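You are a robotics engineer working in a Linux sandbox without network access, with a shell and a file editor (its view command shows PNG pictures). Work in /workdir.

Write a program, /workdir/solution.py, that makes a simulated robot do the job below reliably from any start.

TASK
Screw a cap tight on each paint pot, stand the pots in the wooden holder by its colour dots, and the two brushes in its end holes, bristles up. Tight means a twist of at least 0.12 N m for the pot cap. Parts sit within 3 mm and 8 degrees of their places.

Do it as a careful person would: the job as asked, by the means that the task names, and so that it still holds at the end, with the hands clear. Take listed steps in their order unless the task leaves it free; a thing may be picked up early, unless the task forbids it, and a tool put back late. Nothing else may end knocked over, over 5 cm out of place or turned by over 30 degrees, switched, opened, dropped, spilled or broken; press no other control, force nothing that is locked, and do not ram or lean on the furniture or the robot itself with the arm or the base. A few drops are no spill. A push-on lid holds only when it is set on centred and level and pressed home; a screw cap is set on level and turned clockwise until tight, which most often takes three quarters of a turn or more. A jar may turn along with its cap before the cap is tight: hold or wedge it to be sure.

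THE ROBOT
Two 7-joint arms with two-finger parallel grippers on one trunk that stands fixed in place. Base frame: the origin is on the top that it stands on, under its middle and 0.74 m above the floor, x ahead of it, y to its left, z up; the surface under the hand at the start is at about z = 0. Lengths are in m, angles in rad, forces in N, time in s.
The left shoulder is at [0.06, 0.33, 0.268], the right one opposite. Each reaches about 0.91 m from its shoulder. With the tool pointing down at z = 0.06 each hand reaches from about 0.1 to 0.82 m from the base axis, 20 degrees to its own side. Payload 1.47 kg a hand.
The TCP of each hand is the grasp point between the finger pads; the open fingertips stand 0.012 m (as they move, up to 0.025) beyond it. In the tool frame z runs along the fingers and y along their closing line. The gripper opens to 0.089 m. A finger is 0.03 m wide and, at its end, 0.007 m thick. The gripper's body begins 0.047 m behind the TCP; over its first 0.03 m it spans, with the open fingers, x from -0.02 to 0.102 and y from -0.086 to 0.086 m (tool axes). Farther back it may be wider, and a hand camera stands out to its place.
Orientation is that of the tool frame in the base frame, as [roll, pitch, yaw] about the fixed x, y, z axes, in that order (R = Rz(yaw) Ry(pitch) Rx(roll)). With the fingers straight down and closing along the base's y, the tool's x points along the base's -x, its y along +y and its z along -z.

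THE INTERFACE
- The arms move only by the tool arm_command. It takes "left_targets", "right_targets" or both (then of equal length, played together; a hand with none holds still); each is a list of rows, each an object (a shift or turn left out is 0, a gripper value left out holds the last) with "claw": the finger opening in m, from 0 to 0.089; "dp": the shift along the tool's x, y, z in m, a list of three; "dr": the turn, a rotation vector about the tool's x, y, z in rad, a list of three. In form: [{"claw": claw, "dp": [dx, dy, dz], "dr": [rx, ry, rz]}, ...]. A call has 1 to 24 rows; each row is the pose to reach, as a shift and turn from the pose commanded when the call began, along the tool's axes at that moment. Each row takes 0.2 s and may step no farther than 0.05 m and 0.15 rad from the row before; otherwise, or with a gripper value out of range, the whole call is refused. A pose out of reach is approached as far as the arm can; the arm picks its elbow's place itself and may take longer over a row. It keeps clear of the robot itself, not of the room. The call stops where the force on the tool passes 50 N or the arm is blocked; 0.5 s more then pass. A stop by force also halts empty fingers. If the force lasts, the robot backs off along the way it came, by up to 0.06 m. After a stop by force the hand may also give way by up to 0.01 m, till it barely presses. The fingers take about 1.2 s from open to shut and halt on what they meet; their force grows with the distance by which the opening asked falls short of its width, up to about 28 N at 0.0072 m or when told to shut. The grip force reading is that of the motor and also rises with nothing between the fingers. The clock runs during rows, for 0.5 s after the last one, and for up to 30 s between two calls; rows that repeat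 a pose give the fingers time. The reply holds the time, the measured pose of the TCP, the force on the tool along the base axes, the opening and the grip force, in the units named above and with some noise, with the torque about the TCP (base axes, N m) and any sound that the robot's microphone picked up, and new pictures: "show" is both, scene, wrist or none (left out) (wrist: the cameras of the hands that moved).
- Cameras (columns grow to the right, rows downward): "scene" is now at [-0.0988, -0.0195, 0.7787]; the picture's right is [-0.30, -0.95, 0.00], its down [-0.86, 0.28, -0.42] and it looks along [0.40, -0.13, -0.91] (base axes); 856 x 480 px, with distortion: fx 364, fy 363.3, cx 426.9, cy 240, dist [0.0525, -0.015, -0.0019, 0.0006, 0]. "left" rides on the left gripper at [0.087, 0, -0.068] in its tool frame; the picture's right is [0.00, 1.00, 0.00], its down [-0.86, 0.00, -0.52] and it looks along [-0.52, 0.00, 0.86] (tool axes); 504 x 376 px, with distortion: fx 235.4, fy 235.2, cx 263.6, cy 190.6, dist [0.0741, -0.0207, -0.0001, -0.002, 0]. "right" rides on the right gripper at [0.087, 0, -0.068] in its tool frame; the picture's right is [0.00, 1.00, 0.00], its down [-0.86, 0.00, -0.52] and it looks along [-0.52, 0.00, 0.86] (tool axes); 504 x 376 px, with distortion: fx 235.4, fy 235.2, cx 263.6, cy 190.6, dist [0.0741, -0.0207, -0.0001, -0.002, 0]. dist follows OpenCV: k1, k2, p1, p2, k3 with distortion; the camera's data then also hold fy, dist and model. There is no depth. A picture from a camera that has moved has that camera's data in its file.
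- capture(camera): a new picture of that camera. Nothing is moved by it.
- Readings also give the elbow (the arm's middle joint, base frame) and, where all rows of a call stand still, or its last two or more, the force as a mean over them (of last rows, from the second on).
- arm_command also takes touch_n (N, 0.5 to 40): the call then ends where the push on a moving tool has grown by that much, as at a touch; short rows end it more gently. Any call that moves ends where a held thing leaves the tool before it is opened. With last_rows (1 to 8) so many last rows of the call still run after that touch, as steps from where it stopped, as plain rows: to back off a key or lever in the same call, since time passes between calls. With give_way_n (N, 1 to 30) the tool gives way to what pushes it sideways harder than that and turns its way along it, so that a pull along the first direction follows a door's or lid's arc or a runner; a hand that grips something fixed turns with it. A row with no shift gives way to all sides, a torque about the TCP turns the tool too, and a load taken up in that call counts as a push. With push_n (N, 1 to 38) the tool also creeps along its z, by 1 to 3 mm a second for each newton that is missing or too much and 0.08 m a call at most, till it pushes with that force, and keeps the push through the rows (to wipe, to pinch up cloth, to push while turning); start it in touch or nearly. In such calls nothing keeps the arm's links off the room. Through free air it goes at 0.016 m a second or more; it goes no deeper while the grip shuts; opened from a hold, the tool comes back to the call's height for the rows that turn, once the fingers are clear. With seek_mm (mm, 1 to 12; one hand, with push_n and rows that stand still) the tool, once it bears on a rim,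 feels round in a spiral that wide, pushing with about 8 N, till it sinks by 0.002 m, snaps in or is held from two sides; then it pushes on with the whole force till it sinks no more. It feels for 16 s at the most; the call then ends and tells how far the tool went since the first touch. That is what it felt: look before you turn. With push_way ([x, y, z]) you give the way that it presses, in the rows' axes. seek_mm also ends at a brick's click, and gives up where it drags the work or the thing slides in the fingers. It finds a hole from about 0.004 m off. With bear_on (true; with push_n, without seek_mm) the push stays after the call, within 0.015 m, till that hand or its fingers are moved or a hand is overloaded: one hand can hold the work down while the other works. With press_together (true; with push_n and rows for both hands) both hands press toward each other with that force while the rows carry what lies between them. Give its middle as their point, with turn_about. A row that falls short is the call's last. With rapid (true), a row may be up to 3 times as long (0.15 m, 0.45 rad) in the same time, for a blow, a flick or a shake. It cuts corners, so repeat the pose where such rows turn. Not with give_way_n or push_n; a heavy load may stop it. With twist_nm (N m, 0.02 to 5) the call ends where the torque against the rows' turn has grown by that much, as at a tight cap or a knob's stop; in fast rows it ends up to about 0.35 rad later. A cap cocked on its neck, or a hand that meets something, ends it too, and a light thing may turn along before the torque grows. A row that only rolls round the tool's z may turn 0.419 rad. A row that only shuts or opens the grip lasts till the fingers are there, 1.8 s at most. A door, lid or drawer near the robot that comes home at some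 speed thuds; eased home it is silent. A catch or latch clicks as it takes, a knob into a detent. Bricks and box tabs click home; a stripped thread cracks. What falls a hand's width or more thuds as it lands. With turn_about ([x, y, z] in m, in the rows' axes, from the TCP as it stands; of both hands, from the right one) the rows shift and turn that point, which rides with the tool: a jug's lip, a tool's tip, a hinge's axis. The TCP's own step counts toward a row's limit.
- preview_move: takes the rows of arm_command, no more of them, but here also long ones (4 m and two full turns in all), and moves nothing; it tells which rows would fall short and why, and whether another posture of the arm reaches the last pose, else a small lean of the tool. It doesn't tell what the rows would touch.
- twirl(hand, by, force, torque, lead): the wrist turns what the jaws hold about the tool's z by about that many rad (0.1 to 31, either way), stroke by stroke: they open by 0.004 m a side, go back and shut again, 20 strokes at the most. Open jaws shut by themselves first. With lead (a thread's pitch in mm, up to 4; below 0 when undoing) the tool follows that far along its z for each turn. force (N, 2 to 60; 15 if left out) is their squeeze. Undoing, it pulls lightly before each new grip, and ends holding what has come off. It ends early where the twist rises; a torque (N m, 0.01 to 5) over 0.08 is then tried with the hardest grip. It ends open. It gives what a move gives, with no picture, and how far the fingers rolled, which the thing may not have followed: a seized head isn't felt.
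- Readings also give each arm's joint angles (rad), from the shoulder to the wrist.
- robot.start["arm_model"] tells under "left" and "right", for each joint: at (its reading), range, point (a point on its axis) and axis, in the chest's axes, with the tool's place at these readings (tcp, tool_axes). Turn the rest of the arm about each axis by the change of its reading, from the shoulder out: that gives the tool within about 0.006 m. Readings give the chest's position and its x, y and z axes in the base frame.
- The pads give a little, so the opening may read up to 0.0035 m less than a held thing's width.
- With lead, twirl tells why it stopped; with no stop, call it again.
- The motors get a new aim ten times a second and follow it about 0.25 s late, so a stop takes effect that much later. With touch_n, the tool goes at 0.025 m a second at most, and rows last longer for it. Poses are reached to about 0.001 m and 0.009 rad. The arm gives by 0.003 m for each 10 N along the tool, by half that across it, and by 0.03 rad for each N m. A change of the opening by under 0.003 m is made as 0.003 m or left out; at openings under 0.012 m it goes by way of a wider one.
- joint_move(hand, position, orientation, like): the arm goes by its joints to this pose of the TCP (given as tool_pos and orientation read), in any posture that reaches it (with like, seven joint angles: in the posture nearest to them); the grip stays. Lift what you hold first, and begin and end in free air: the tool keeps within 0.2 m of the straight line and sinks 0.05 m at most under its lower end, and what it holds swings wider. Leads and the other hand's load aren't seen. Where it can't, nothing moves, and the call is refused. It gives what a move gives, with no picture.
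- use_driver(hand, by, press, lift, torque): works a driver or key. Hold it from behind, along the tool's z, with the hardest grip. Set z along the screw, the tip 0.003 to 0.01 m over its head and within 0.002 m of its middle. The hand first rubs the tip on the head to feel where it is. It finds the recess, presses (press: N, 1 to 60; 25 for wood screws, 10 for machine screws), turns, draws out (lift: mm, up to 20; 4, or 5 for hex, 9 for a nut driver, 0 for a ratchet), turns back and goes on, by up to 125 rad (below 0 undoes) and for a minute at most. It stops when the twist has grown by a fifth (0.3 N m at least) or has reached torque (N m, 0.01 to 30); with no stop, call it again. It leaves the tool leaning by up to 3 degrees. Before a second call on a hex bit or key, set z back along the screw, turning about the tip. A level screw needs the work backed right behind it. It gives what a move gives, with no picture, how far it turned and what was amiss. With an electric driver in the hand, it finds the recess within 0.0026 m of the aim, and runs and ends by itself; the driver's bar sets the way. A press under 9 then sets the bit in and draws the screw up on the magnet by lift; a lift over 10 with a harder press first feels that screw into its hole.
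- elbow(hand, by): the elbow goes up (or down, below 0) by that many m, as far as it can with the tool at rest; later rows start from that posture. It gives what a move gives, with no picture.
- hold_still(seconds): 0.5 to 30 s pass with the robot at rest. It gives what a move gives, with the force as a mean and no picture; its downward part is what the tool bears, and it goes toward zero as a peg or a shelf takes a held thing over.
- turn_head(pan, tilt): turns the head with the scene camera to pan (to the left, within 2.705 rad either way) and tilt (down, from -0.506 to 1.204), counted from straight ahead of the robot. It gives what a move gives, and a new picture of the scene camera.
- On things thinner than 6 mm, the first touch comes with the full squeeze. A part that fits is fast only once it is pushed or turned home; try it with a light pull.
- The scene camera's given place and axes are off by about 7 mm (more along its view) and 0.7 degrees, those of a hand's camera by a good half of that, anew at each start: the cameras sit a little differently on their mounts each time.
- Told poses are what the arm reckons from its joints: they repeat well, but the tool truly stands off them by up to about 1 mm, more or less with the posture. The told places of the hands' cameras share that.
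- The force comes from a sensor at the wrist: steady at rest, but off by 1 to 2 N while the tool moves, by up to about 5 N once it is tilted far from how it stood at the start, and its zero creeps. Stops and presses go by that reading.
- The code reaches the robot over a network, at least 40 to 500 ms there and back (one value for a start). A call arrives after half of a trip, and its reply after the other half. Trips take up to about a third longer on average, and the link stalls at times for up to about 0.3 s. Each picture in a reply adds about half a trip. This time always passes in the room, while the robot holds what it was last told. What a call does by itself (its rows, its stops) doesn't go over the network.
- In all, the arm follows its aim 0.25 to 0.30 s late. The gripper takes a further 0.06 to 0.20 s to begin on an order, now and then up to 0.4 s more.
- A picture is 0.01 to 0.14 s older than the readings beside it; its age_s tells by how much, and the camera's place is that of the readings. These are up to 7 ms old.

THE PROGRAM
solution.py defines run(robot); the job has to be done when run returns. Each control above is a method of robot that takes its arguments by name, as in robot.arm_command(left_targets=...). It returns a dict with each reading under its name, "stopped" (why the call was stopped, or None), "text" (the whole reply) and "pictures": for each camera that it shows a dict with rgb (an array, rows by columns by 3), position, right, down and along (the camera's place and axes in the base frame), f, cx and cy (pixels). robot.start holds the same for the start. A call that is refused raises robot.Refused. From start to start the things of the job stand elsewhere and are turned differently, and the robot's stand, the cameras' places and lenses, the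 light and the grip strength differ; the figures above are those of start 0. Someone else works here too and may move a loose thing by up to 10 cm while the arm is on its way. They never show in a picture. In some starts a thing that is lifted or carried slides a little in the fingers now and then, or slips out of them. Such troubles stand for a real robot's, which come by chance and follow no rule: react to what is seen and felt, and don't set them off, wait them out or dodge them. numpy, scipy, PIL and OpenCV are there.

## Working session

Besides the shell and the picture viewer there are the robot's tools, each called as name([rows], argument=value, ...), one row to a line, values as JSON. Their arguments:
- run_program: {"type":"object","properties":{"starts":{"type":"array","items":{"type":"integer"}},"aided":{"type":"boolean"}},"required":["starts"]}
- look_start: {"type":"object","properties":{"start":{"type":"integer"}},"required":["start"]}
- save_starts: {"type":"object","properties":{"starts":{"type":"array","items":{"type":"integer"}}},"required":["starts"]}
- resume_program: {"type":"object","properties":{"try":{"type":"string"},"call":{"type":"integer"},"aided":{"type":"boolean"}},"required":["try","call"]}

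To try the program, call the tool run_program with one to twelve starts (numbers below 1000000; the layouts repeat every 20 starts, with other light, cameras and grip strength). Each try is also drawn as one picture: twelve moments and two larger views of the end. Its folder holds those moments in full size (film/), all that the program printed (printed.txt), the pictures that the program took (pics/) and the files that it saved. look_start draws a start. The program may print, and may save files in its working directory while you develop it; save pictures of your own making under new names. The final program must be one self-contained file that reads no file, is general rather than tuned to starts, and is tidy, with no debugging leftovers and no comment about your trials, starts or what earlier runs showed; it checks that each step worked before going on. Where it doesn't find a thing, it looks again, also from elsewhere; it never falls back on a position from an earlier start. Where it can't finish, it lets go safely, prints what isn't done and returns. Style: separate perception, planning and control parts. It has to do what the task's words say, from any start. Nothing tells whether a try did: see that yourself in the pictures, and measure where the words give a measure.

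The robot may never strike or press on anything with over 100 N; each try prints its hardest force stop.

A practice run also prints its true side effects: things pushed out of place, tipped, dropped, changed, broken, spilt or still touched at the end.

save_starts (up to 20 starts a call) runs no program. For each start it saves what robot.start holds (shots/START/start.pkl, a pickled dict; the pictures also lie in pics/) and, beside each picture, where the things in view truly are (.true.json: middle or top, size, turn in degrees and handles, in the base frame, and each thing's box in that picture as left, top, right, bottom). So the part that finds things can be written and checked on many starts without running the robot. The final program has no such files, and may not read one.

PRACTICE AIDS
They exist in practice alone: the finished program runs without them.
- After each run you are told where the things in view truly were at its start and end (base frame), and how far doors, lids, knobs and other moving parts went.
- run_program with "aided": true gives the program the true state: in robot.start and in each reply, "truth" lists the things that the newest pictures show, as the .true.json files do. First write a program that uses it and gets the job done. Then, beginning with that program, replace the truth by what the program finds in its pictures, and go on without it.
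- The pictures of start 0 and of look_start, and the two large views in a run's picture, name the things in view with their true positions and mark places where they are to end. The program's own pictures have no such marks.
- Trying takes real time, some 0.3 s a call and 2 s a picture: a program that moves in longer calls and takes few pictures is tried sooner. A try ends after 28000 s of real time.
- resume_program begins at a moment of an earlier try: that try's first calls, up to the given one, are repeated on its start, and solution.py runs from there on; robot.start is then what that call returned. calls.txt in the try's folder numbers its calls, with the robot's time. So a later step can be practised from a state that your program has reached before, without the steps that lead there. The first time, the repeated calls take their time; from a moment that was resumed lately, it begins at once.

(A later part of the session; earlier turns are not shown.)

```bash
cd /workdir && cat src/i_work.py
```

```text
TIGHT_TWIST = 0.25          # N m, twice what the task asks for
# Offsets at which a close fit is tried in turn; x lies towards the camera, the way it judges worst.
NUDGES = 0.0015 * np.array([0 * X, 0 * X, X, -X, Y, -Y])


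class Worker:
    """The skills. Each one checks what it did, and raises Setback if that is not as it should be."""

    def __init__(self, robot):
        self.rig = Rig(robot)
        self.arms = self.rig.arms
        self.world = World()
        self.planner = Planner(robot.start, self.world, self.arms)
        self.calibrated = False
        self.latest = None       # the Reach last made for

    # ----- getting about

    def travel(self, reach, goal=None):
        """Brings an arm to a Reach, or to a goal near it."""
        arm, chain, goal = self.arms[reach.side], self.planner.chains[reach.side], goal or reach.tool
        self.latest = reach
        stops, by_joints = self.planner.route(reach, goal)
        if not by_joints:
            arm.move(*[arm.corrected(pose) for pose in (*chain.poses(filled_in(stops)), goal)])
            return
        poses = chain.poses(stops)
        if arm.aim.pos[2] < poses[0].pos[2] - 0.003:
            arm.move(poses[0])
        for pose, joints in zip(poses[1:], stops[1:]):
            arm.jump(pose, joints)
        if goal.pos[2] < arm.aim.pos[2] - 0.003:
            arm.move(goal)

    def park(self, side):
        park = self.planner.parks[side]
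        if norm(self.arms[side].tool.pos - park.tool.pos) > 0.01 or turn_between(self.arms[side].tool, park.tool) > 0.1:
            self.travel(park)

    def employ(self, reach, goal=None):
        """Parks the other arm and brings this one, empty, to a Reach or to a goal near it."""
        self.park(OTHER[reach.side])
        try:
            self.travel(reach, goal)
        except Setback:
            self.park(reach.side)
            self.travel(reach, goal)
        return self.arms[reach.side]

    # ----- looking

    def survey(self):
        """Looks at the whole kit, with the scene camera and from several sides with the hands' cameras."""
        world = self.world
        for side in self.arms:
            self.park(side)
        scene = self.rig.look() if self.calibrated else self._find_kit()
        views = {side: self._tour(side, self._holder_stops(side)) for side in self.arms}
        if not self.calibrated:
            scene, views = self._calibrate(scene, views)
        views = [*views["left"], *views["right"]]
        holder = Holder.find(views, world.mat, world.holder.paints)
        if holder is None or holder.refit(views, 0.002) < 0.35:
            raise Setback("the holder was not found")
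        world.shift_holder(holder.pose)
        world.take_stock(views + [scene])
        for side in self.arms:
            if world.missing():
                views += self._tour(side, self._outer_stops(side))
                world.take_stock(views + [scene])

    def _find_kit(self):
        for gaze in (None, (0.0, 1.1), (-0.5, 1.0), (0.5, 1.0)):
            if gaze:
                self.rig.call("turn_head", pan=gaze[0], tilt=gaze[1])
            scene = self.rig.look()
            mat = Mat.find([scene])
            holder = mat and Holder.find([scene], mat)
            if holder:
                self.world.mat, self.world.holder = mat, holder
                return scene
        raise Setback("the mat with the holder was not found")

    def _holder_stops(self, side):
        low = 0.21 if self.calibrated else 0.15
        stops = ((0.0, 0.13, 0.21, 0.9), (-0.04, 0.0, low, -0.3), (0.0, 0.12, 0.21, -1.6), (0.02, -0.01, low, -2.9))
        return [(at_height(self.world.holder.pose.pos + x * X + OUTWARD[side] * y * Y, z), OUTWARD[side] * azimuth)
                for x, y, z, azimuth in stops]

    def _outer_stops(self, side):
        stops = ((-0.2, 0.08, 0.0), (-0.14, 0.22, 0.0), (0.0, 0.27, 1.6), (-0.02, 0.2, -1.6))
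        return [(at_height(self.world.mat.pose.place(np.array([x, OUTWARD[side] * y, 0.0])), 0.24), OUTWARD[side] * azimuth)
                for x, y, azimuth in stops]

    def _tour(self, side, stops):
        views = []
        for point, azimuth in stops:
            reach = self.planner.viewpoint(side, point, azimuth)
            if reach:
                views.append(self.employ(reach).look())
        return views

    def _calibrate(self, scene, views):
        """Finds how the three cameras sit on their mounts; returns the pictures corrected for it."""
        world, rough = self.world, self.world.holder
        for side, arm in self.arms.items():
            mount = hand_camera_mount(views[side], world.mat, rough) if len(views[side]) > 2 else None
            if mount is None:
                raise Setback(f"the {side} hand's camera could not be set against the holder")
            arm.mount, views[side] = mount, [view.remounted(mount) for view in views[side]]
        close = [*views["left"], *views["right"]]
        mat, holder = Mat.find(close), Holder.find(close, world.mat)
        if not (mat and holder):
            raise Setback("the mat with the holder was not found")
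        world.mat, world.holder = mat, holder
        self.rig.scene_mount = scene_camera_mount(scene, [mat, holder], rough.pose.pos - holder.pose.pos)
        self.planner.choose_parks()
        self.calibrated = True
        return scene.remounted(self.rig.scene_mount), views

    def check_load(self, arm):
        """Measures anew how a thing sits in the fingers; returns the picture."""
        view, load = arm.look(), arm.load
        load.grip, load.measured = grip_in_view(view, load.thing.shape, load.grip, load.measured), True
        load.thing.pose = view.tool @ load.grip
        return view

    # ----- taking and placing

    def take(self, thing, plan):
        """Shuts a hand on a thing, after a close look; `plan` gives the Reach for the thing as it is known."""
        reach = plan()
        for _ in range(4):
            tips = reach.tool.place(hand_spheres(reach.opening)[:, :3])[:, 2].min()
            rise = max(SAFE_HEIGHT, thing.pose.pos[2] + thing.shape.reach_down(-thing.pose.z) + 0.02) - tips
            arm = self.employ(reach, drawn_back(reach.tool, reach.tool.pos[2] + rise))
            arm.open(reach.opening)
            self.world.track(arm.look(), thing)
            last, reach = reach, plan()
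            if (reach.side == last.side and abs(reach.opening - last.opening) < 0.001
                    and apart(reach.tool.pos, last.tool.pos) < 0.012 and turn_between(reach.tool, last.tool) < 0.3):
                break
        else:
            raise Setback(f"the {thing} does not stay put")
        goal = arm.corrected(reach.tool)
        arm.move(drawn_back(goal, arm.aim.pos[2] - 0.008))
        if not arm.move(goal, step=0.01, touch_n=3.0) and arm.tool.pos[2] > reach.tool.pos[2] + 0.002:
            raise Setback(f"the fingers met something on the way to the {thing}")
        arm.clasp(thing.shape)
        return arm, reach

    def lift(self, arm, thing):
        """Lifts what the fingers are shut on, and looks how it hangs."""
        grip, mat = arm.tool.inverse() @ thing.pose, self.world.mat
        origin = Seat(mat, mat.pose.local(thing.foot), axis=tuple(thing.pose.z))
        arm.load = Load(thing, grip.shifted(-(grip.pos + thing.shape.held.mean() * grip.z)[1] * Y), origin)
        self.world.things.remove(thing)
        height = arm.aim.pos[2] + 0.04
        arm.move(drawn_back(arm.aim, height) if thing.shape is CAP else raised(arm.aim, height), step=0.02)
        self.check_load(arm)

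    def place(self, arm, seat):
        """Puts the thing in a hand on a seat and lets go of it."""
        thing = arm.load.thing
        for nudge in NUDGES if seat.depth else NUDGES[:2]:
            self.bring_over(arm, seat)
            if self.lower(arm, seat, turn(azimuth_of(arm.tool.axes[:, 0]) * UP) @ nudge):
                break
        else:
            if seat.host is not self.world.holder or not self.feel_in(arm, seat):
                raise Setback(f"the {thing} does not go home")
        thing.pose = seat.pose_for(thing.shape)
        self.world.things.append(thing)
        self.let_go(arm, thing.shape.width + 0.012)

    def seated_tool(self, arm, seat):
        """The tool pose at which the thing in the hand is on the seat."""
        held, target = arm.tool @ arm.load.grip, seat.pose_for(arm.load.thing.shape)
        return arm.tool.turned(swing(held.z, target.z), held.pos).shifted(target.pos - held.pos)

    def bring_over(self, arm, seat):
        """Brings the thing in a hand just over a seat's rim, by pictures that show both."""
        load, on_mat = arm.load, seat.host is self.world.mat
        for looks in range(8):
            goal = self.seated_tool(arm, seat).shifted((seat.depth + 0.004) * UP)
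            off, too_high = apart(goal.pos, arm.tool.pos), arm.tool.pos[2] - goal.pos[2]
            if off > 0.015 or turn_between(goal, arm.tool) > 0.12 or too_high > 0.04:
                self.travel(*self.planner.delivery(arm.side, seat))
            elif looks and (on_mat or (off < 0.002 and abs(too_high) < 0.003)):
                return
            elif looks:
                way = [arm.corrected(pose) for pose in (raised(goal, arm.tool.pos[2] - 0.008), goal)]
                if not arm.move(*way, step=0.005, touch_n=5.0):
                    raise Setback(f"the {load.thing} met something over its place")
            view = self.check_load(arm)
            if seat.host is self.world.holder:
                self.world.track_holder(view, seat.foot, [load.thing.solid])
            elif not on_mat:
                self.world.track(view, seat.host, [load.thing.solid])
        raise Setback(f"the {load.thing} could not be lined up")

    def lower(self, arm, seat, nudge):
        """Lowers the thing until it bears, and tells whether it is home; if not, raises it again."""
        goal = self.seated_tool(arm, seat).shifted(nudge)
        way = [arm.corrected(goal.shifted(height * UP)) for height in (seat.depth + 0.003, -0.006)]
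        push = 8.0 if seat.host is self.world.holder else 4.0        # a pot's chamfer needs a push to guide it in
        touched = not arm.move(*way, step=0.003 if seat.depth else 0.004, touch_n=push)
        if touched and arm.tool.pos[2] < goal.pos[2] + (0.003 if isinstance(seat.host, Thing) else 0.005):
            return True
        arm.move(arm.corrected(raised(arm.tool, goal.pos[2] + seat.depth + 0.004)))
        return False

    def feel_in(self, arm, seat):
        """Finds a hole in the holder by touch, and tells whether the thing is home."""
        self.bring_over(arm, seat)
        goal = self.seated_tool(arm, seat)
        if not arm.move(arm.corrected(goal), step=0.003, touch_n=2.0):
            arm.feel_down()
        return arm.tool.pos[2] < goal.pos[2] + 0.005

    def let_go(self, arm, opening):
        """Opens the fingers and draws them back."""
        arm.open(opening)
        back = arm.aim.shifted(-0.03 * arm.aim.z)
        arm.move(back, back.shifted(0.02 * UP), step=0.02)

    def carry(self, thing, seat):
        arm, _ = self.take(thing, partial(self.planner.transfer, thing, seat))
        self.lift(arm, thing)
        self.place(arm, seat)

    def set_aside(self, thing):
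        self.carry(thing, self.planner.relay(thing))

    def move_thing(self, thing, seat):
        """Takes a thing to a seat; by way of free places on the mat if no hand can do it in one go."""
        for other in self.world.in_the_way(thing, seat):
            self.set_aside(other)
        for _ in range(3):
            if not can(self.planner.transfer, thing, seat):
                self.set_aside(thing)
        self.carry(thing, seat)

    # ----- screwing

    def screw_tight(self, pot):
        """Runs a pot's cap down where the pot stands, then tightens it while the other hand holds the pot."""
        arm = self.run_down(pot)
        self.lift(arm, pot)
        turner = self.planner.vise(arm.side, pot, arm.load.grip)
        self.travel(turner)
        pot.pose = arm.tool @ arm.load.grip
        helper = self.arms[OTHER[arm.side]]
        helper.open(VISE_OPENING)
        self.travel(self.planner.steadying(helper.side, pot.foot, 0.11))
        self.check_load(arm)
        if pot.pose.tilt > 0.1 or apart(pot.pose.pos, arm.tool.pos) > 0.005:
            raise Setback(f"the {pot} hangs askew in the fingers")
        standoff = helper.aim
        try:
            hold = helper.corrected(self.planner.steadying(helper.side, pot.foot, 0.0).tool)
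            helper.move(hold.shifted(-0.05 * hold.z), step=0.02)
            if not helper.move(hold, step=0.01, touch_n=4.0):
                raise Setback(f"the second hand met something on the way to the {pot}")
            self.tighten(pot, arm, helper, turner.sweep)
        finally:
            helper.open(VISE_OPENING)
            helper.move(standoff)
        self.park(helper.side)
        self.place(arm, arm.load.origin)

    @staticmethod
    def stroke(start, sweep, step):
        """Poses that turn the hand clockwise and follow the thread."""
        return [start.turned(-angle * UP).shifted(-angle * THREAD_LEAD * UP)
                for angle in np.linspace(0, sweep, math.ceil(sweep / step) + 1)]

    def run_down(self, pot):
        """Turns a cap, stroke by stroke, until it is seen to be most of the way down; returns the arm that holds it."""
        turned = 0.0
        while turned < 2.5 * math.tau:
            arm, reach = self.take(pot, partial(self.planner.screwing, pot))
            start, top = arm.aim, arm.tool.pos[2]
            pressing = start.shifted(-0.004 * UP)        # this keeps the pot from turning along
            arm.follow(self.stroke(pressing, reach.sweep, 0.14), twist_nm=TIGHT_TWIST)
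            arm.move(Pose(start.pos - (top - arm.tool.pos[2]) * UP, arm.aim.axes))
            if pot.stage >= Stage.NEARLY_DOWN:
                pot.restage(Stage.SCREWED)
                return arm
            self.let_go(arm, reach.opening)
            turned += reach.sweep
        raise Setback(f"the cap of the {pot} does not go down its thread")

    def tighten(self, pot, arm, helper, longest):
        """The helper takes the pot's body; the cap is turned in small steps until both wrists feel the twist."""
        def twists():
            return np.array([arm.twist_about(pot.pose.pos), -helper.twist_about(pot.pose.pos)])

        start, rest = arm.aim, twists()
        helper.clasp(POTS[pot.name, Stage.OPEN])
        for _ in range(50):
            twist, left = min(twists() - rest), longest - turn_between(start, arm.aim)
            if twist >= TIGHT_TWIST:
                return
            if left < 0.1:
                self.take_again(arm, start)
            else:
                arm.follow(self.stroke(arm.aim, min(0.06 + 0.9 * (TIGHT_TWIST - max(twist, 0.0)), left), 0.06)[1:])
        raise Setback(f"the cap of the {pot} does not come tight")

    @staticmethod
    def take_again(arm, start):
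        """Lets go of the cap of a pot that the other hand holds, turns back to the start of a stroke, and takes it again."""
        load = arm.load
        arm.open(VISE_OPENING)
        try:
            arm.move(Pose(arm.aim.pos, start.axes))
        finally:
            arm.clasp(CAP)
            arm.load = load

    # ----- after a setback

    def recover(self):
        """Notes what was tried in vain, puts down what a hand still holds, and gets both hands clear."""
        if self.latest:
            self.planner.failed.append(self.latest)
        for arm in sorted(self.arms.values(), key=lambda arm: arm.load is not None):
            if arm.load:
                self.unload(arm)
            self.withdraw(arm)

    def unload(self, arm):
        """Puts a thing down where it was taken, or else on a free place, or else right below."""
        shape = arm.load.thing.shape
        for seat in [arm.load.origin, *self.planner.free_seats(shape, X if shape is BRUSH else UP)]:
            if arm.load and arm.holds(shape):
                with suppress(Setback):
                    self.place(arm, seat)
        held, arm.load = arm.load and arm.opening > 0.004, None
        if held:
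            with suppress(Setback):
                arm.move(Pose(at_height(arm.aim.pos, 0.0), arm.aim.axes), step=0.005, touch_n=3.0)

    def withdraw(self, arm):
        """Parks an empty hand; where no path is found or the arm balks, it first edges away."""
        if arm.shut:
            arm.open(arm.opening + 0.008)
        park = self.planner.parks[arm.side]
        for way in (-arm.tool.z, UP, unit(park.tool.pos - arm.tool.pos), UP):
            if arm.tool.pos[2] > 0.12:
                with suppress(Setback):
                    return self.park(arm.side)
            with suppress(Setback):
                arm.move(arm.aim.shifted(0.05 * way), step=0.01, touch_n=5.0)
        arm.jump(park.tool, park.joints)
```

```bash
cd /workdir && cat src/a_base.py src/e_world.py
```

```text
"""Paint set: cap the six pots, stand them in the holder by colour, stand the brushes in its end holes.

Parts of this file:
  geometry    small helpers and the sizes of the kit and of the hand
  perception  pictures -> places of the mat, holder, pots, caps and brushes
  planning    arm kinematics, clearances, choice of hand, grasp and path
  control     motion of one arm; the skills; the job
Lengths are in m, angles in rad, all in the robot's base frame unless said otherwise.
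"""
import copy
import itertools
import math
from collections import Counter
from contextlib import suppress
from dataclasses import dataclass, field
from enum import IntEnum
from functools import partial

import cv2
import numpy as np
from scipy.optimize import linear_sum_assignment
from scipy.spatial.transform import Rotation

# ======================================================================================
# Geometry
# ======================================================================================

X, Y, UP = np.eye(3)

MAT_TOP = 0.009
MAT_SIZE = np.array([0.53, 0.56])
LEAFLET_WIDTH, LEAFLET_TOP, LEAFLET_LEAN = 0.42, 0.274, math.radians(29)
HOLDER_SIZE = np.array([0.068, 0.330, 0.024])
HOLDER_TOP = MAT_TOP + HOLDER_SIZE[2]
HOLE_DEPTH = 0.018
# Middles of the holder's marks, from the middle of its top; its x points from the dots to the sockets.
SOCKETS = np.array([[0.007, 0.042 * (2.5 - i), 0.0] for i in range(6)])
DOTS = SOCKETS - [0.0295, 0.0, 0.0]
END_HOLES = np.array([[0.007, 0.148, 0.0], [0.007, -0.148, 0.0]])
REST_HEIGHT = 0.0247        # of a brush's axis, on its two blocks
NECK_DEPTH = 0.0065         # how far a cap goes over the neck before its thread bears
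THREAD_LEAD = 0.003 / math.tau
FINGER_HALF_WIDTH = 0.015
WIDE_OPEN = 0.088


class Setback(Exception):
    """A step did not go as planned; the job looks at everything again and goes on from there."""


def unit(v):
    v = np.asarray(v, float)
    return v / (np.linalg.norm(v, axis=-1, keepdims=True) + 1e-12)


def norm(v):
    return float(np.linalg.norm(v))


def wrap(angle):
    return (angle + math.pi) % math.tau - math.pi


def turn(vector):
    """Rotation matrix of a rotation vector."""
    return cv2.Rodrigues(np.asarray(vector, float))[0]


def turn_of(matrix):
    """Rotation vector of a rotation matrix."""
    return Rotation.from_matrix(matrix).as_rotvec()


def heading(azimuth):
    return np.array([math.cos(azimuth), math.sin(azimuth), 0.0])


def azimuth_of(v):
    return math.atan2(v[1], v[0])


def at_height(point, z):
    return np.array([point[0], point[1], z], float)


def apart(a, b):
    """Distance seen from above."""
    return math.hypot(a[0] - b[0], a[1] - b[1])


def angle_between(a, b):
    return math.acos(float(np.clip(unit(a) @ unit(b), -1.0, 1.0)))


def swing(a, b):
    """Rotation vector of the shortest turn that takes direction a to direction b."""
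    normal = np.cross(a, b)
    if norm(normal) < 1e-9:
        normal = np.cross(a, X if abs(a[0]) < 0.9 else Y)
    return unit(normal) * angle_between(a, b)


def ramp(value, zero, one):
    return np.clip((value - zero) / (one - zero), 0.0, 1.0)


@dataclass(frozen=True, eq=False)
class Pose:
    """A frame: its origin, and its axes as the columns of a matrix."""
    pos: np.ndarray
    axes: np.ndarray

    @staticmethod
    def along(pos, z):
        """The frame with that z axis whose y axis lies level."""
        tilt = angle_between(UP, z)
        return Pose(np.asarray(pos, float), turn(azimuth_of(z) * UP) @ turn(tilt * Y) if tilt > 0.02 else np.eye(3))

    @property
    def z(self):
        return self.axes[:, 2]

    @property
    def tilt(self):
        return angle_between(UP, self.z)

    def place(self, points):
        return points @ self.axes.T + self.pos

    def local(self, points):
        return (points - self.pos) @ self.axes

    def __matmul__(self, inner):
        return Pose(self.place(inner.pos), self.axes @ inner.axes)

    def inverse(self):
        return Pose(-self.pos @ self.axes, self.axes.T)

    def shifted(self, by):
        return Pose(self.pos + by, self.axes)

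    def turned(self, vector, about=None):
        about, matrix = self.pos if about is None else about, turn(vector)
        return Pose(about + matrix @ (self.pos - about), matrix @ self.axes)


def between(a, b, share):
    return Pose(a.pos + share * (b.pos - a.pos), turn(share * turn_of(b.axes @ a.axes.T)) @ a.axes)


def turn_between(a, b):
    return norm(turn_of(b.axes @ a.axes.T))


def stacked(poses):
    return np.array([pose.pos for pose in poses]), np.array([pose.axes for pose in poses])


@dataclass(frozen=True, eq=False)
class Solid:
    """A box, or a cylinder about its z axis, given by its half sizes."""
    pose: Pose
    half: tuple
    cylinder: bool = False

    def distance(self, points):
        p = np.abs(self.pose.local(points))
        out = p - self.half
        if self.cylinder:
            out = np.stack([np.hypot(p[..., 0], p[..., 1]) - self.half[0], out[..., 2]], -1)
        return np.linalg.norm(np.maximum(out, 0), axis=-1) + np.minimum(out.max(-1), 0)

    def hides(self, eye, points):
        start = self.pose.local(eye)
        way = self.pose.local(points) - start + 1e-12
        near, far = (-np.sign(way) * self.half - start) / way, (np.sign(way) * self.half - start) / way
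        enter, leave = np.maximum(near.max(-1), 0.0), np.minimum(far.min(-1), 1.0)
        if not self.cylinder:
            return enter < leave
        closest = np.clip(-(way[..., :2] @ start[:2]) / np.sum(way[..., :2] ** 2, -1), enter, leave)
        return (enter < leave) & (np.linalg.norm(start[:2] + closest[..., None] * way[..., :2], axis=-1) < self.half[0])


def level_pose(x, y, z, yaw=0.0):
    return Pose(np.array([x, y, z], float), turn(yaw * UP))


def hand_axes(camera_azimuth, lean=0.0):
    """Fingers down with the camera towards an azimuth; a lean above 0 raises the camera's side."""
    return turn(camera_azimuth * UP) @ turn(-lean * Y) @ np.diag([1.0, -1.0, -1.0])


def fingertip(opening):
    """How far the fingertips stand beyond the TCP: they swing on links of 55 mm."""
    return math.sqrt(0.055 ** 2 - (opening / 2 - 0.0089) ** 2) - 0.030


def finger_thickness(behind_tip):
    return np.interp(behind_tip, [0.0, 0.012, 0.035, 0.058, 0.085], [0.007, 0.009, 0.014, 0.034, 0.042])



@dataclass(eq=False)
class Thing:
    """A cap, a brush, or a pot, which goes by the name of its paint."""
    name: str
    pose: Pose = None
    stage: Stage = None

    def __str__(self):
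        return f"{self.name} pot" if self.name in PAINTS else self.name

    @property
    def shape(self):
        return POTS[self.name, self.stage] if self.name in PAINTS else CAP if self.name == "cap" else BRUSH

    @property
    def foot(self):
        return self.pose.pos - self.shape.length / 2 * self.pose.z

    @property
    def solid(self):
        return Solid(self.pose, (self.shape.radius, self.shape.radius, self.shape.length / 2), cylinder=True)

    def restage(self, stage):
        foot, self.stage = self.foot, stage
        self.pose = self.pose.shifted(foot - self.foot)


@dataclass
class Seat:
    """A place for a thing: where its foot goes, in the frame of the host, how far under a rim that is, and its axis."""
    host: object
    foot: np.ndarray
    depth: float = 0.0
    axis: tuple = (0.0, 0.0, 1.0)

    @staticmethod
    def in_holder(holder, hole):
        return Seat(holder, hole - HOLE_DEPTH * UP, HOLE_DEPTH)

    @staticmethod
    def on_pot(pot):
        return Seat(pot, (pot.shape.length / 2 - NECK_DEPTH) * UP, NECK_DEPTH)

    def pose_for(self, shape):
        axis = np.array(self.axis)
        return Pose.along(self.host.pose.place(self.foot) + shape.length / 2 * axis, axis)

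    def holds(self, thing):
        return norm(thing.pose.pos - self.pose_for(thing.shape).pos) < 0.003 and thing.pose.tilt < math.radians(7)


def colour_spots(view, colour, grid):
    """The points of a level grid round which the picture shows the most of a colour, best first."""
    image = cv2.GaussianBlur(view.like(colour, grid) * view.shows(grid).astype(np.float32), (0, 0), 1.5)
    peaks = (image == cv2.dilate(image, np.ones((9, 9)))) & (image > 0.4)
    return grid[peaks][np.argsort(-image[peaks])][:12]


def likely_pose(views, view, shape, spot):
    """The way of standing or lying near a spot in one picture that the colours agree with best; None if none."""
    steps = np.arange(-0.015, 0.016, 0.003)
    standing = [level_pose(x, y, 0.0) for x, y in itertools.product(steps, steps)]
    lying = [Pose.along(along * way + across * np.cross(UP, way), way)
             for way in spokes(48 if shape is BRUSH else 16) for across in (-0.004, 0.0, 0.004)
             for along in np.arange(-0.4 * shape.length, 0.4 * shape.length, 0.006)]
    guesses = []
    for poses, bonus in ((standing, 0.05), (lying, 0.0)):
        lowest = shape.reach_down(poses[0].z)
        centres, axes = stacked(poses)
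        centres += view.slide(spot, MAT_TOP + lowest + 0.004)
        match = shape.match(view, centres, axes)[0]
        if match.max() > 0.45:
            best = match.argmax()
            heights = lowest + np.arange(0.0, 0.06, 0.003)
            poses = [Pose(centre, axes[best]) for centre in view.slide(centres[best], heights)]
            guesses += zip(shape.agreement(views, poses) + bonus - 0.5 * heights, poses)
    return max(guesses, key=lambda guess: guess[0])[1] if guesses else None


class World:
    """What is known about the kit."""

    def __init__(self):
        self.mat = self.holder = None
        self.things = []
        self.rests = []          # the blocks on which the brushes lay

    def named(self, name):
        return [thing for thing in self.things if thing.name == name]

    def missing(self):
        capped = sum(bool(thing.stage) for thing in self.things)
        return len(self.things) + capped < 2 * len(PAINTS) + len(END_HOLES)

    def solids(self, without=()):
        """Everything that stands on the mat and the table."""
        return [item.solid for item in (self.holder, *self.things) if item not in without] + [self.mat.leaflet]

    def ground_gap(self, points):
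        return np.minimum(points[..., 2], self.mat.solid.distance(points))

    def floor_under(self, point):
        if self.holder.solid.distance(at_height(point, MAT_TOP)) < 1e-4:
            holes = self.holder.pose.place(np.r_[SOCKETS, END_HOLES])
            return HOLDER_TOP - HOLE_DEPTH * any(apart(point, hole) < 0.004 for hole in holes)
        return MAT_TOP * (self.mat.solid.distance(at_height(point, 0.0)) < 0)

    def seated(self):
        """The things that stand in the holder."""
        seats = [Seat.in_holder(self.holder, hole) for hole in np.r_[SOCKETS, END_HOLES]]
        return [thing for thing in self.things if any(seat.holds(thing) for seat in seats)]

    def in_the_way(self, thing, seat):
        """The other things that take up the room which a thing needs on a seat."""
        there = Thing(thing.name, seat.pose_for(thing.shape), thing.stage)
        return [other for other in self.things if other not in (thing, seat.host) and any(
            a.solid.distance(b.pose.place(b.shape.hull)).min() < 0.001 for a, b in ((there, other), (other, there)))]

    def shift_holder(self, pose):
        """Takes a new pose for the holder; what stands in it goes along."""
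        for thing in self.seated():
            thing.pose = pose @ self.holder.pose.inverse() @ thing.pose
        self.holder.pose = pose

    def take_stock(self, views):
        """Finds all pots, brushes and loose caps anew.

        A pot in the holder hides its paint, so it is known by the socket that it was stood in.
        """
        seated, self.things = [thing for thing in self.seated() if thing.stage], []
        for pot in seated:
            merit, pot.pose = self._judge([view.among(self.solids()) for view in views], pot.shape, pot.pose)
            if merit > 0.45:
                self.things.append(pot)
        for paint in PAINTS:
            if not self.named(paint):
                kinds = [Thing(paint, stage=stage) for stage in (Stage.OPEN, Stage.CAPPED, Stage.SCREWED)]
                self._find(views, kinds, paint, 1, SOCKETS)
        for hole in END_HOLES:
            self._find_brush_in(views, Seat.in_holder(self.holder, hole))
        self._find(views, [Thing("brush")], "green", len(END_HOLES))
        self._find(views, [Thing("cap")], "cap", len(PAINTS) - sum(bool(thing.stage) for thing in self.things))
        self.rests = self.rests or [
            Solid(level_pose(*at_height(brush.foot + along * brush.pose.z, 0.013), azimuth_of(brush.pose.z)),
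                  (0.004, 0.014, 0.013))
            for brush in self.named("brush") if abs(brush.pose.pos[2] - REST_HEIGHT) < 0.005 for along in (0.013, 0.096)]

    def _find_brush_in(self, views, seat):
        """Adds the brush that stands or leans in an end hole, if there is one."""
        views, upright = [view.among(self.solids()) for view in views], seat.pose_for(BRUSH)
        leaning = [upright.turned(0.14 * axis, self.holder.pose.place(seat.foot)) for axis in spokes(12)]
        pose, fit = BRUSH.fit(views, BRUSH.best_of(views, [upright, *leaning]), 0.001, 0.03)
        if math.sqrt(fit.support * BRUSH.agreement(views, [pose])[0]) > 0.42:
            self.things.append(Thing("brush", pose))

    def _find(self, views, kinds, colour, count, holes=()):
        """Adds things, each of one of these kinds, in or out of their holes, until there are `count` of them."""
        if len(self.named(kinds[0].name)) >= count:
            return
        views = [view.among(self.solids()) for view in views]
        grid = self.mat.pose.place(level_grid((-0.45, MAT_SIZE[0] / 2), (-0.45, 0.45), 0.013, 0.003))
        found = []

        def consider(guesses):
            trials = [(*self._judge(views, kind.shape, pose), kind) for kind, pose in guesses if pose]
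            if trials:
                merit, pose, kind = max(trials, key=lambda trial: trial[0])
                found.append((merit, Thing(kind.name, pose, kind.stage)))

        for view in views:
            for spot in colour_spots(view, colour, grid):
                if not any(merit > 0.6 and thing.solid.distance(view.slide(spot, np.arange(0, 0.16, 0.004))).min() < 0.004
                           for merit, thing in found):
                    consider((kind, likely_pose(views, view, kind.shape, spot)) for kind in kinds)
        for hole in holes:
            consider((kind, Seat.in_holder(self.holder, hole).pose_for(kind.shape)) for kind in kinds)
        for merit, thing in sorted(found, key=lambda item: 0.2 * self._hides_paint(item[1]) - item[0]):
            if merit > 0.45 and len(self.named(thing.name)) < count and all(
                    other.solid.distance(thing.pose.pos) > 0.004 for other in self.things):
                self.things.append(thing)

    def _hides_paint(self, thing):
        return bool(thing.stage) and self.floor_under(thing.foot) == HOLDER_TOP - HOLE_DEPTH

    def _judge(self, views, shape, guess):
        """Fits a shape near a guess; returns how well it explains the pictures, and its pose."""
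        showing = [view for view in views if shape.match(view, *stacked([guess]))[0][0] > 0.35]
        if not showing or shape.agreement(views, [guess])[0] < 0.45:
            return 0.0, guess
        if shape is BRUSH:
            guess = shape.lengthwise(showing, shape.polished(showing, guess, 0.003, 0.06))
        rough = shape.polished(showing, guess, 0.002, 0.004 / shape.length)
        pose, support = self._settle(showing, shape, rough, guess.tilt)
        return math.sqrt(support * shape.agreement(views, [pose])[0]), pose

    def _settle(self, views, shape, rough, tilt):
        """The pose near a rough one at which a shape's outline fits, and its support; level poses are favoured."""
        floor = self.floor_under(rough.pos)
        level = []
        if shape is CAP or tilt < 0.3:
            standing = level_pose(*views[0].slide(rough.pos, floor + shape.length / 2))
            level.append(shape.fit(views, standing, (0.003, 0.003, 0.0), 0.0))
        for height in (floor + shape.radius, REST_HEIGHT) if shape is BRUSH else ():
            if abs(rough.z[2]) < 0.1 and abs(rough.pos[2] - height) < 0.0045:
                lying = Pose.along(views[0].slide(rough.pos, height), at_height(rough.z, 0.0))
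                level.append(shape.fit(views, lying, (0.003, 0.003, 0.0), (0.0, 0.0, 0.1)))
        free = [shape.fit(views, rough, 0.003, 0.15, reaches=(4, 2.5, 1.5))]
        if shape is CAP and max(fit.support for _, fit in level + free) < 0.85:
            free += [shape.fit(views, level_pose(*rough.pos).turned(0.45 * axis), 0.003, 0.2) for axis in spokes(5)]
        trials = [(odds * fit.support * (1.0 if shape is BRUSH or self._at_rest(shape, pose, views[0].screens) else 0.7), pose)
                  for odds, fits in ((1.0, level), (0.9, free)) for pose, fit in fits]
        support, pose = max(trials, key=lambda trial: trial[0])
        return Pose.along(pose.pos, pose.z * np.sign(pose.z[2])) if shape is CAP else pose, support

    def _at_rest(self, shape, pose, others):
        """Whether a thing could stay so: it is borne on all sides of its middle and sunk into nothing."""
        if pose.tilt < 1e-3 and self.floor_under(pose.pos) == HOLDER_TOP - HOLE_DEPTH:
            return True
        hull = pose.place(shape.hull)
        gap = np.min([self.ground_gap(hull)] + [solid.distance(hull) for solid in others], 0)
        borne = (hull[gap < 0.002] - pose.pos) @ spokes(12).T
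        return bool(gap.min() > -0.003 and np.all(np.max(borne, 0, initial=-1.0) > -0.004))

    def track_holder(self, view, spot, screens):
        """Measures the holder anew in a close picture, most exactly round one spot of it."""
        view = view.among([*self.solids(without=[self.holder]), *screens])
        seen = Holder(self.holder.pose, self.holder.paints)
        if seen.refit([view], 0.003) < 0.5:
            raise Setback("the holder is not where it was")
        if apart(seen.pose.place(spot), self.holder.pose.place(spot)) < 0.0025:
            seen.pose = self.holder.pose
        seen.centre_on(view, spot)
        self.shift_holder(seen.pose)

    def track(self, view, item, screens=()):
        """Measures a thing anew in a close picture, near where it was."""
        view = view.among([*self.solids(without=[item]), *screens])
        steps = np.arange(-0.012, 0.013, 0.002)
        shifts = np.array([(x, y, 0.0) for x, y in itertools.product(steps, steps)])
        match = item.shape.match(view, *stacked([item.pose.shifted(shift) for shift in shifts]))[0]
        likeliest = shifts[np.argmax(match - 8 * np.linalg.norm(shifts, axis=1))]
        stages = [stage for stage in Stage if stage >= item.stage] if item.stage else [item.stage]
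        trials = []
        for stage, shift in itertools.product(stages, [0 * X] + [likeliest] * (norm(likeliest) > 0.0025)):
            seen = Thing(item.name, item.pose.shifted(shift), item.stage)
            seen.restage(stage)
            seen.pose, support = self._settle([view], seen.shape, seen.pose, seen.pose.tilt)
            trials.append((close_merit(view, seen.shape, seen.pose, support), seen))
        merit, seen = max(trials, key=lambda trial: trial[0])
        if merit < 0.55:
            raise Setback(f"the {item} is not where it was")
        item.pose, item.stage = seen.pose, seen.stage


def close_merit(view, shape, pose, support):
    """How well a pose explains a close picture. Glare can wash the colours out, so the outline counts most."""
    return support * (0.8 + 0.2 * shape.agreement([view], [pose])[0])


def grip_in_view(view, shape, grip, measured):
    """The pose in the tool's frame of the thing between the fingers.

    Edges behind the thing can lead a fit astray, so a grip that has been `measured` is kept while it explains the
    picture about as well. One picture tells little about distance; that changes only if the thing has plainly slid.
    """
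    def fitted(start, across, distance, tilt):
        sight = unit((view.tool.local(view.pos) - start.pos) * [1, 0, 1])
        axes = view.tool.axes @ np.c_[np.cross(Y, sight), Y, sight]
        aside = min(across, 0.0004)
        pose, fit = shape.fit([view], view.tool @ start, (across, aside, distance), (12 * aside, tilt, 12 * aside), axes)
        found = view.tool.inverse() @ pose
        return close_merit(view, shape, pose, fit.support) - 0.4 * angle_between(found.z, grip.z), found

    kept, _ = fitted(grip, 0.0, 0.0, 0.0)
    merit, near = fitted(grip, 0.003, 0.0, 0.005 if shape is CAP else 0.03)
    trials = [(0.45, grip), (kept + 0.14 * measured, grip), (merit + 0.06, near)]
    if max(kept, merit) < 0.7 or norm(near.pos - grip.pos) > 0.0015:
        pivot, slides = grip.pos + shape.held.mean() * grip.z, np.arange(-0.012, 0.013, 0.002)
        for angle in np.arange(-0.48, 0.49, 0.06):
            grips = [grip.turned(angle * Y, pivot).shifted([x, 0.0, z]) for x, z in itertools.product(slides, slides)]
            match = shape.match(view, *stacked([view.tool @ other for other in grips]))[0]
            start = grips[np.argmax(match - 10 * np.hypot(*np.meshgrid(slides, slides)).ravel())]
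            trials.append(fitted(start, 0.003, 0.003, 0.05))
    return max(trials, key=lambda trial: trial[0])[1]
```

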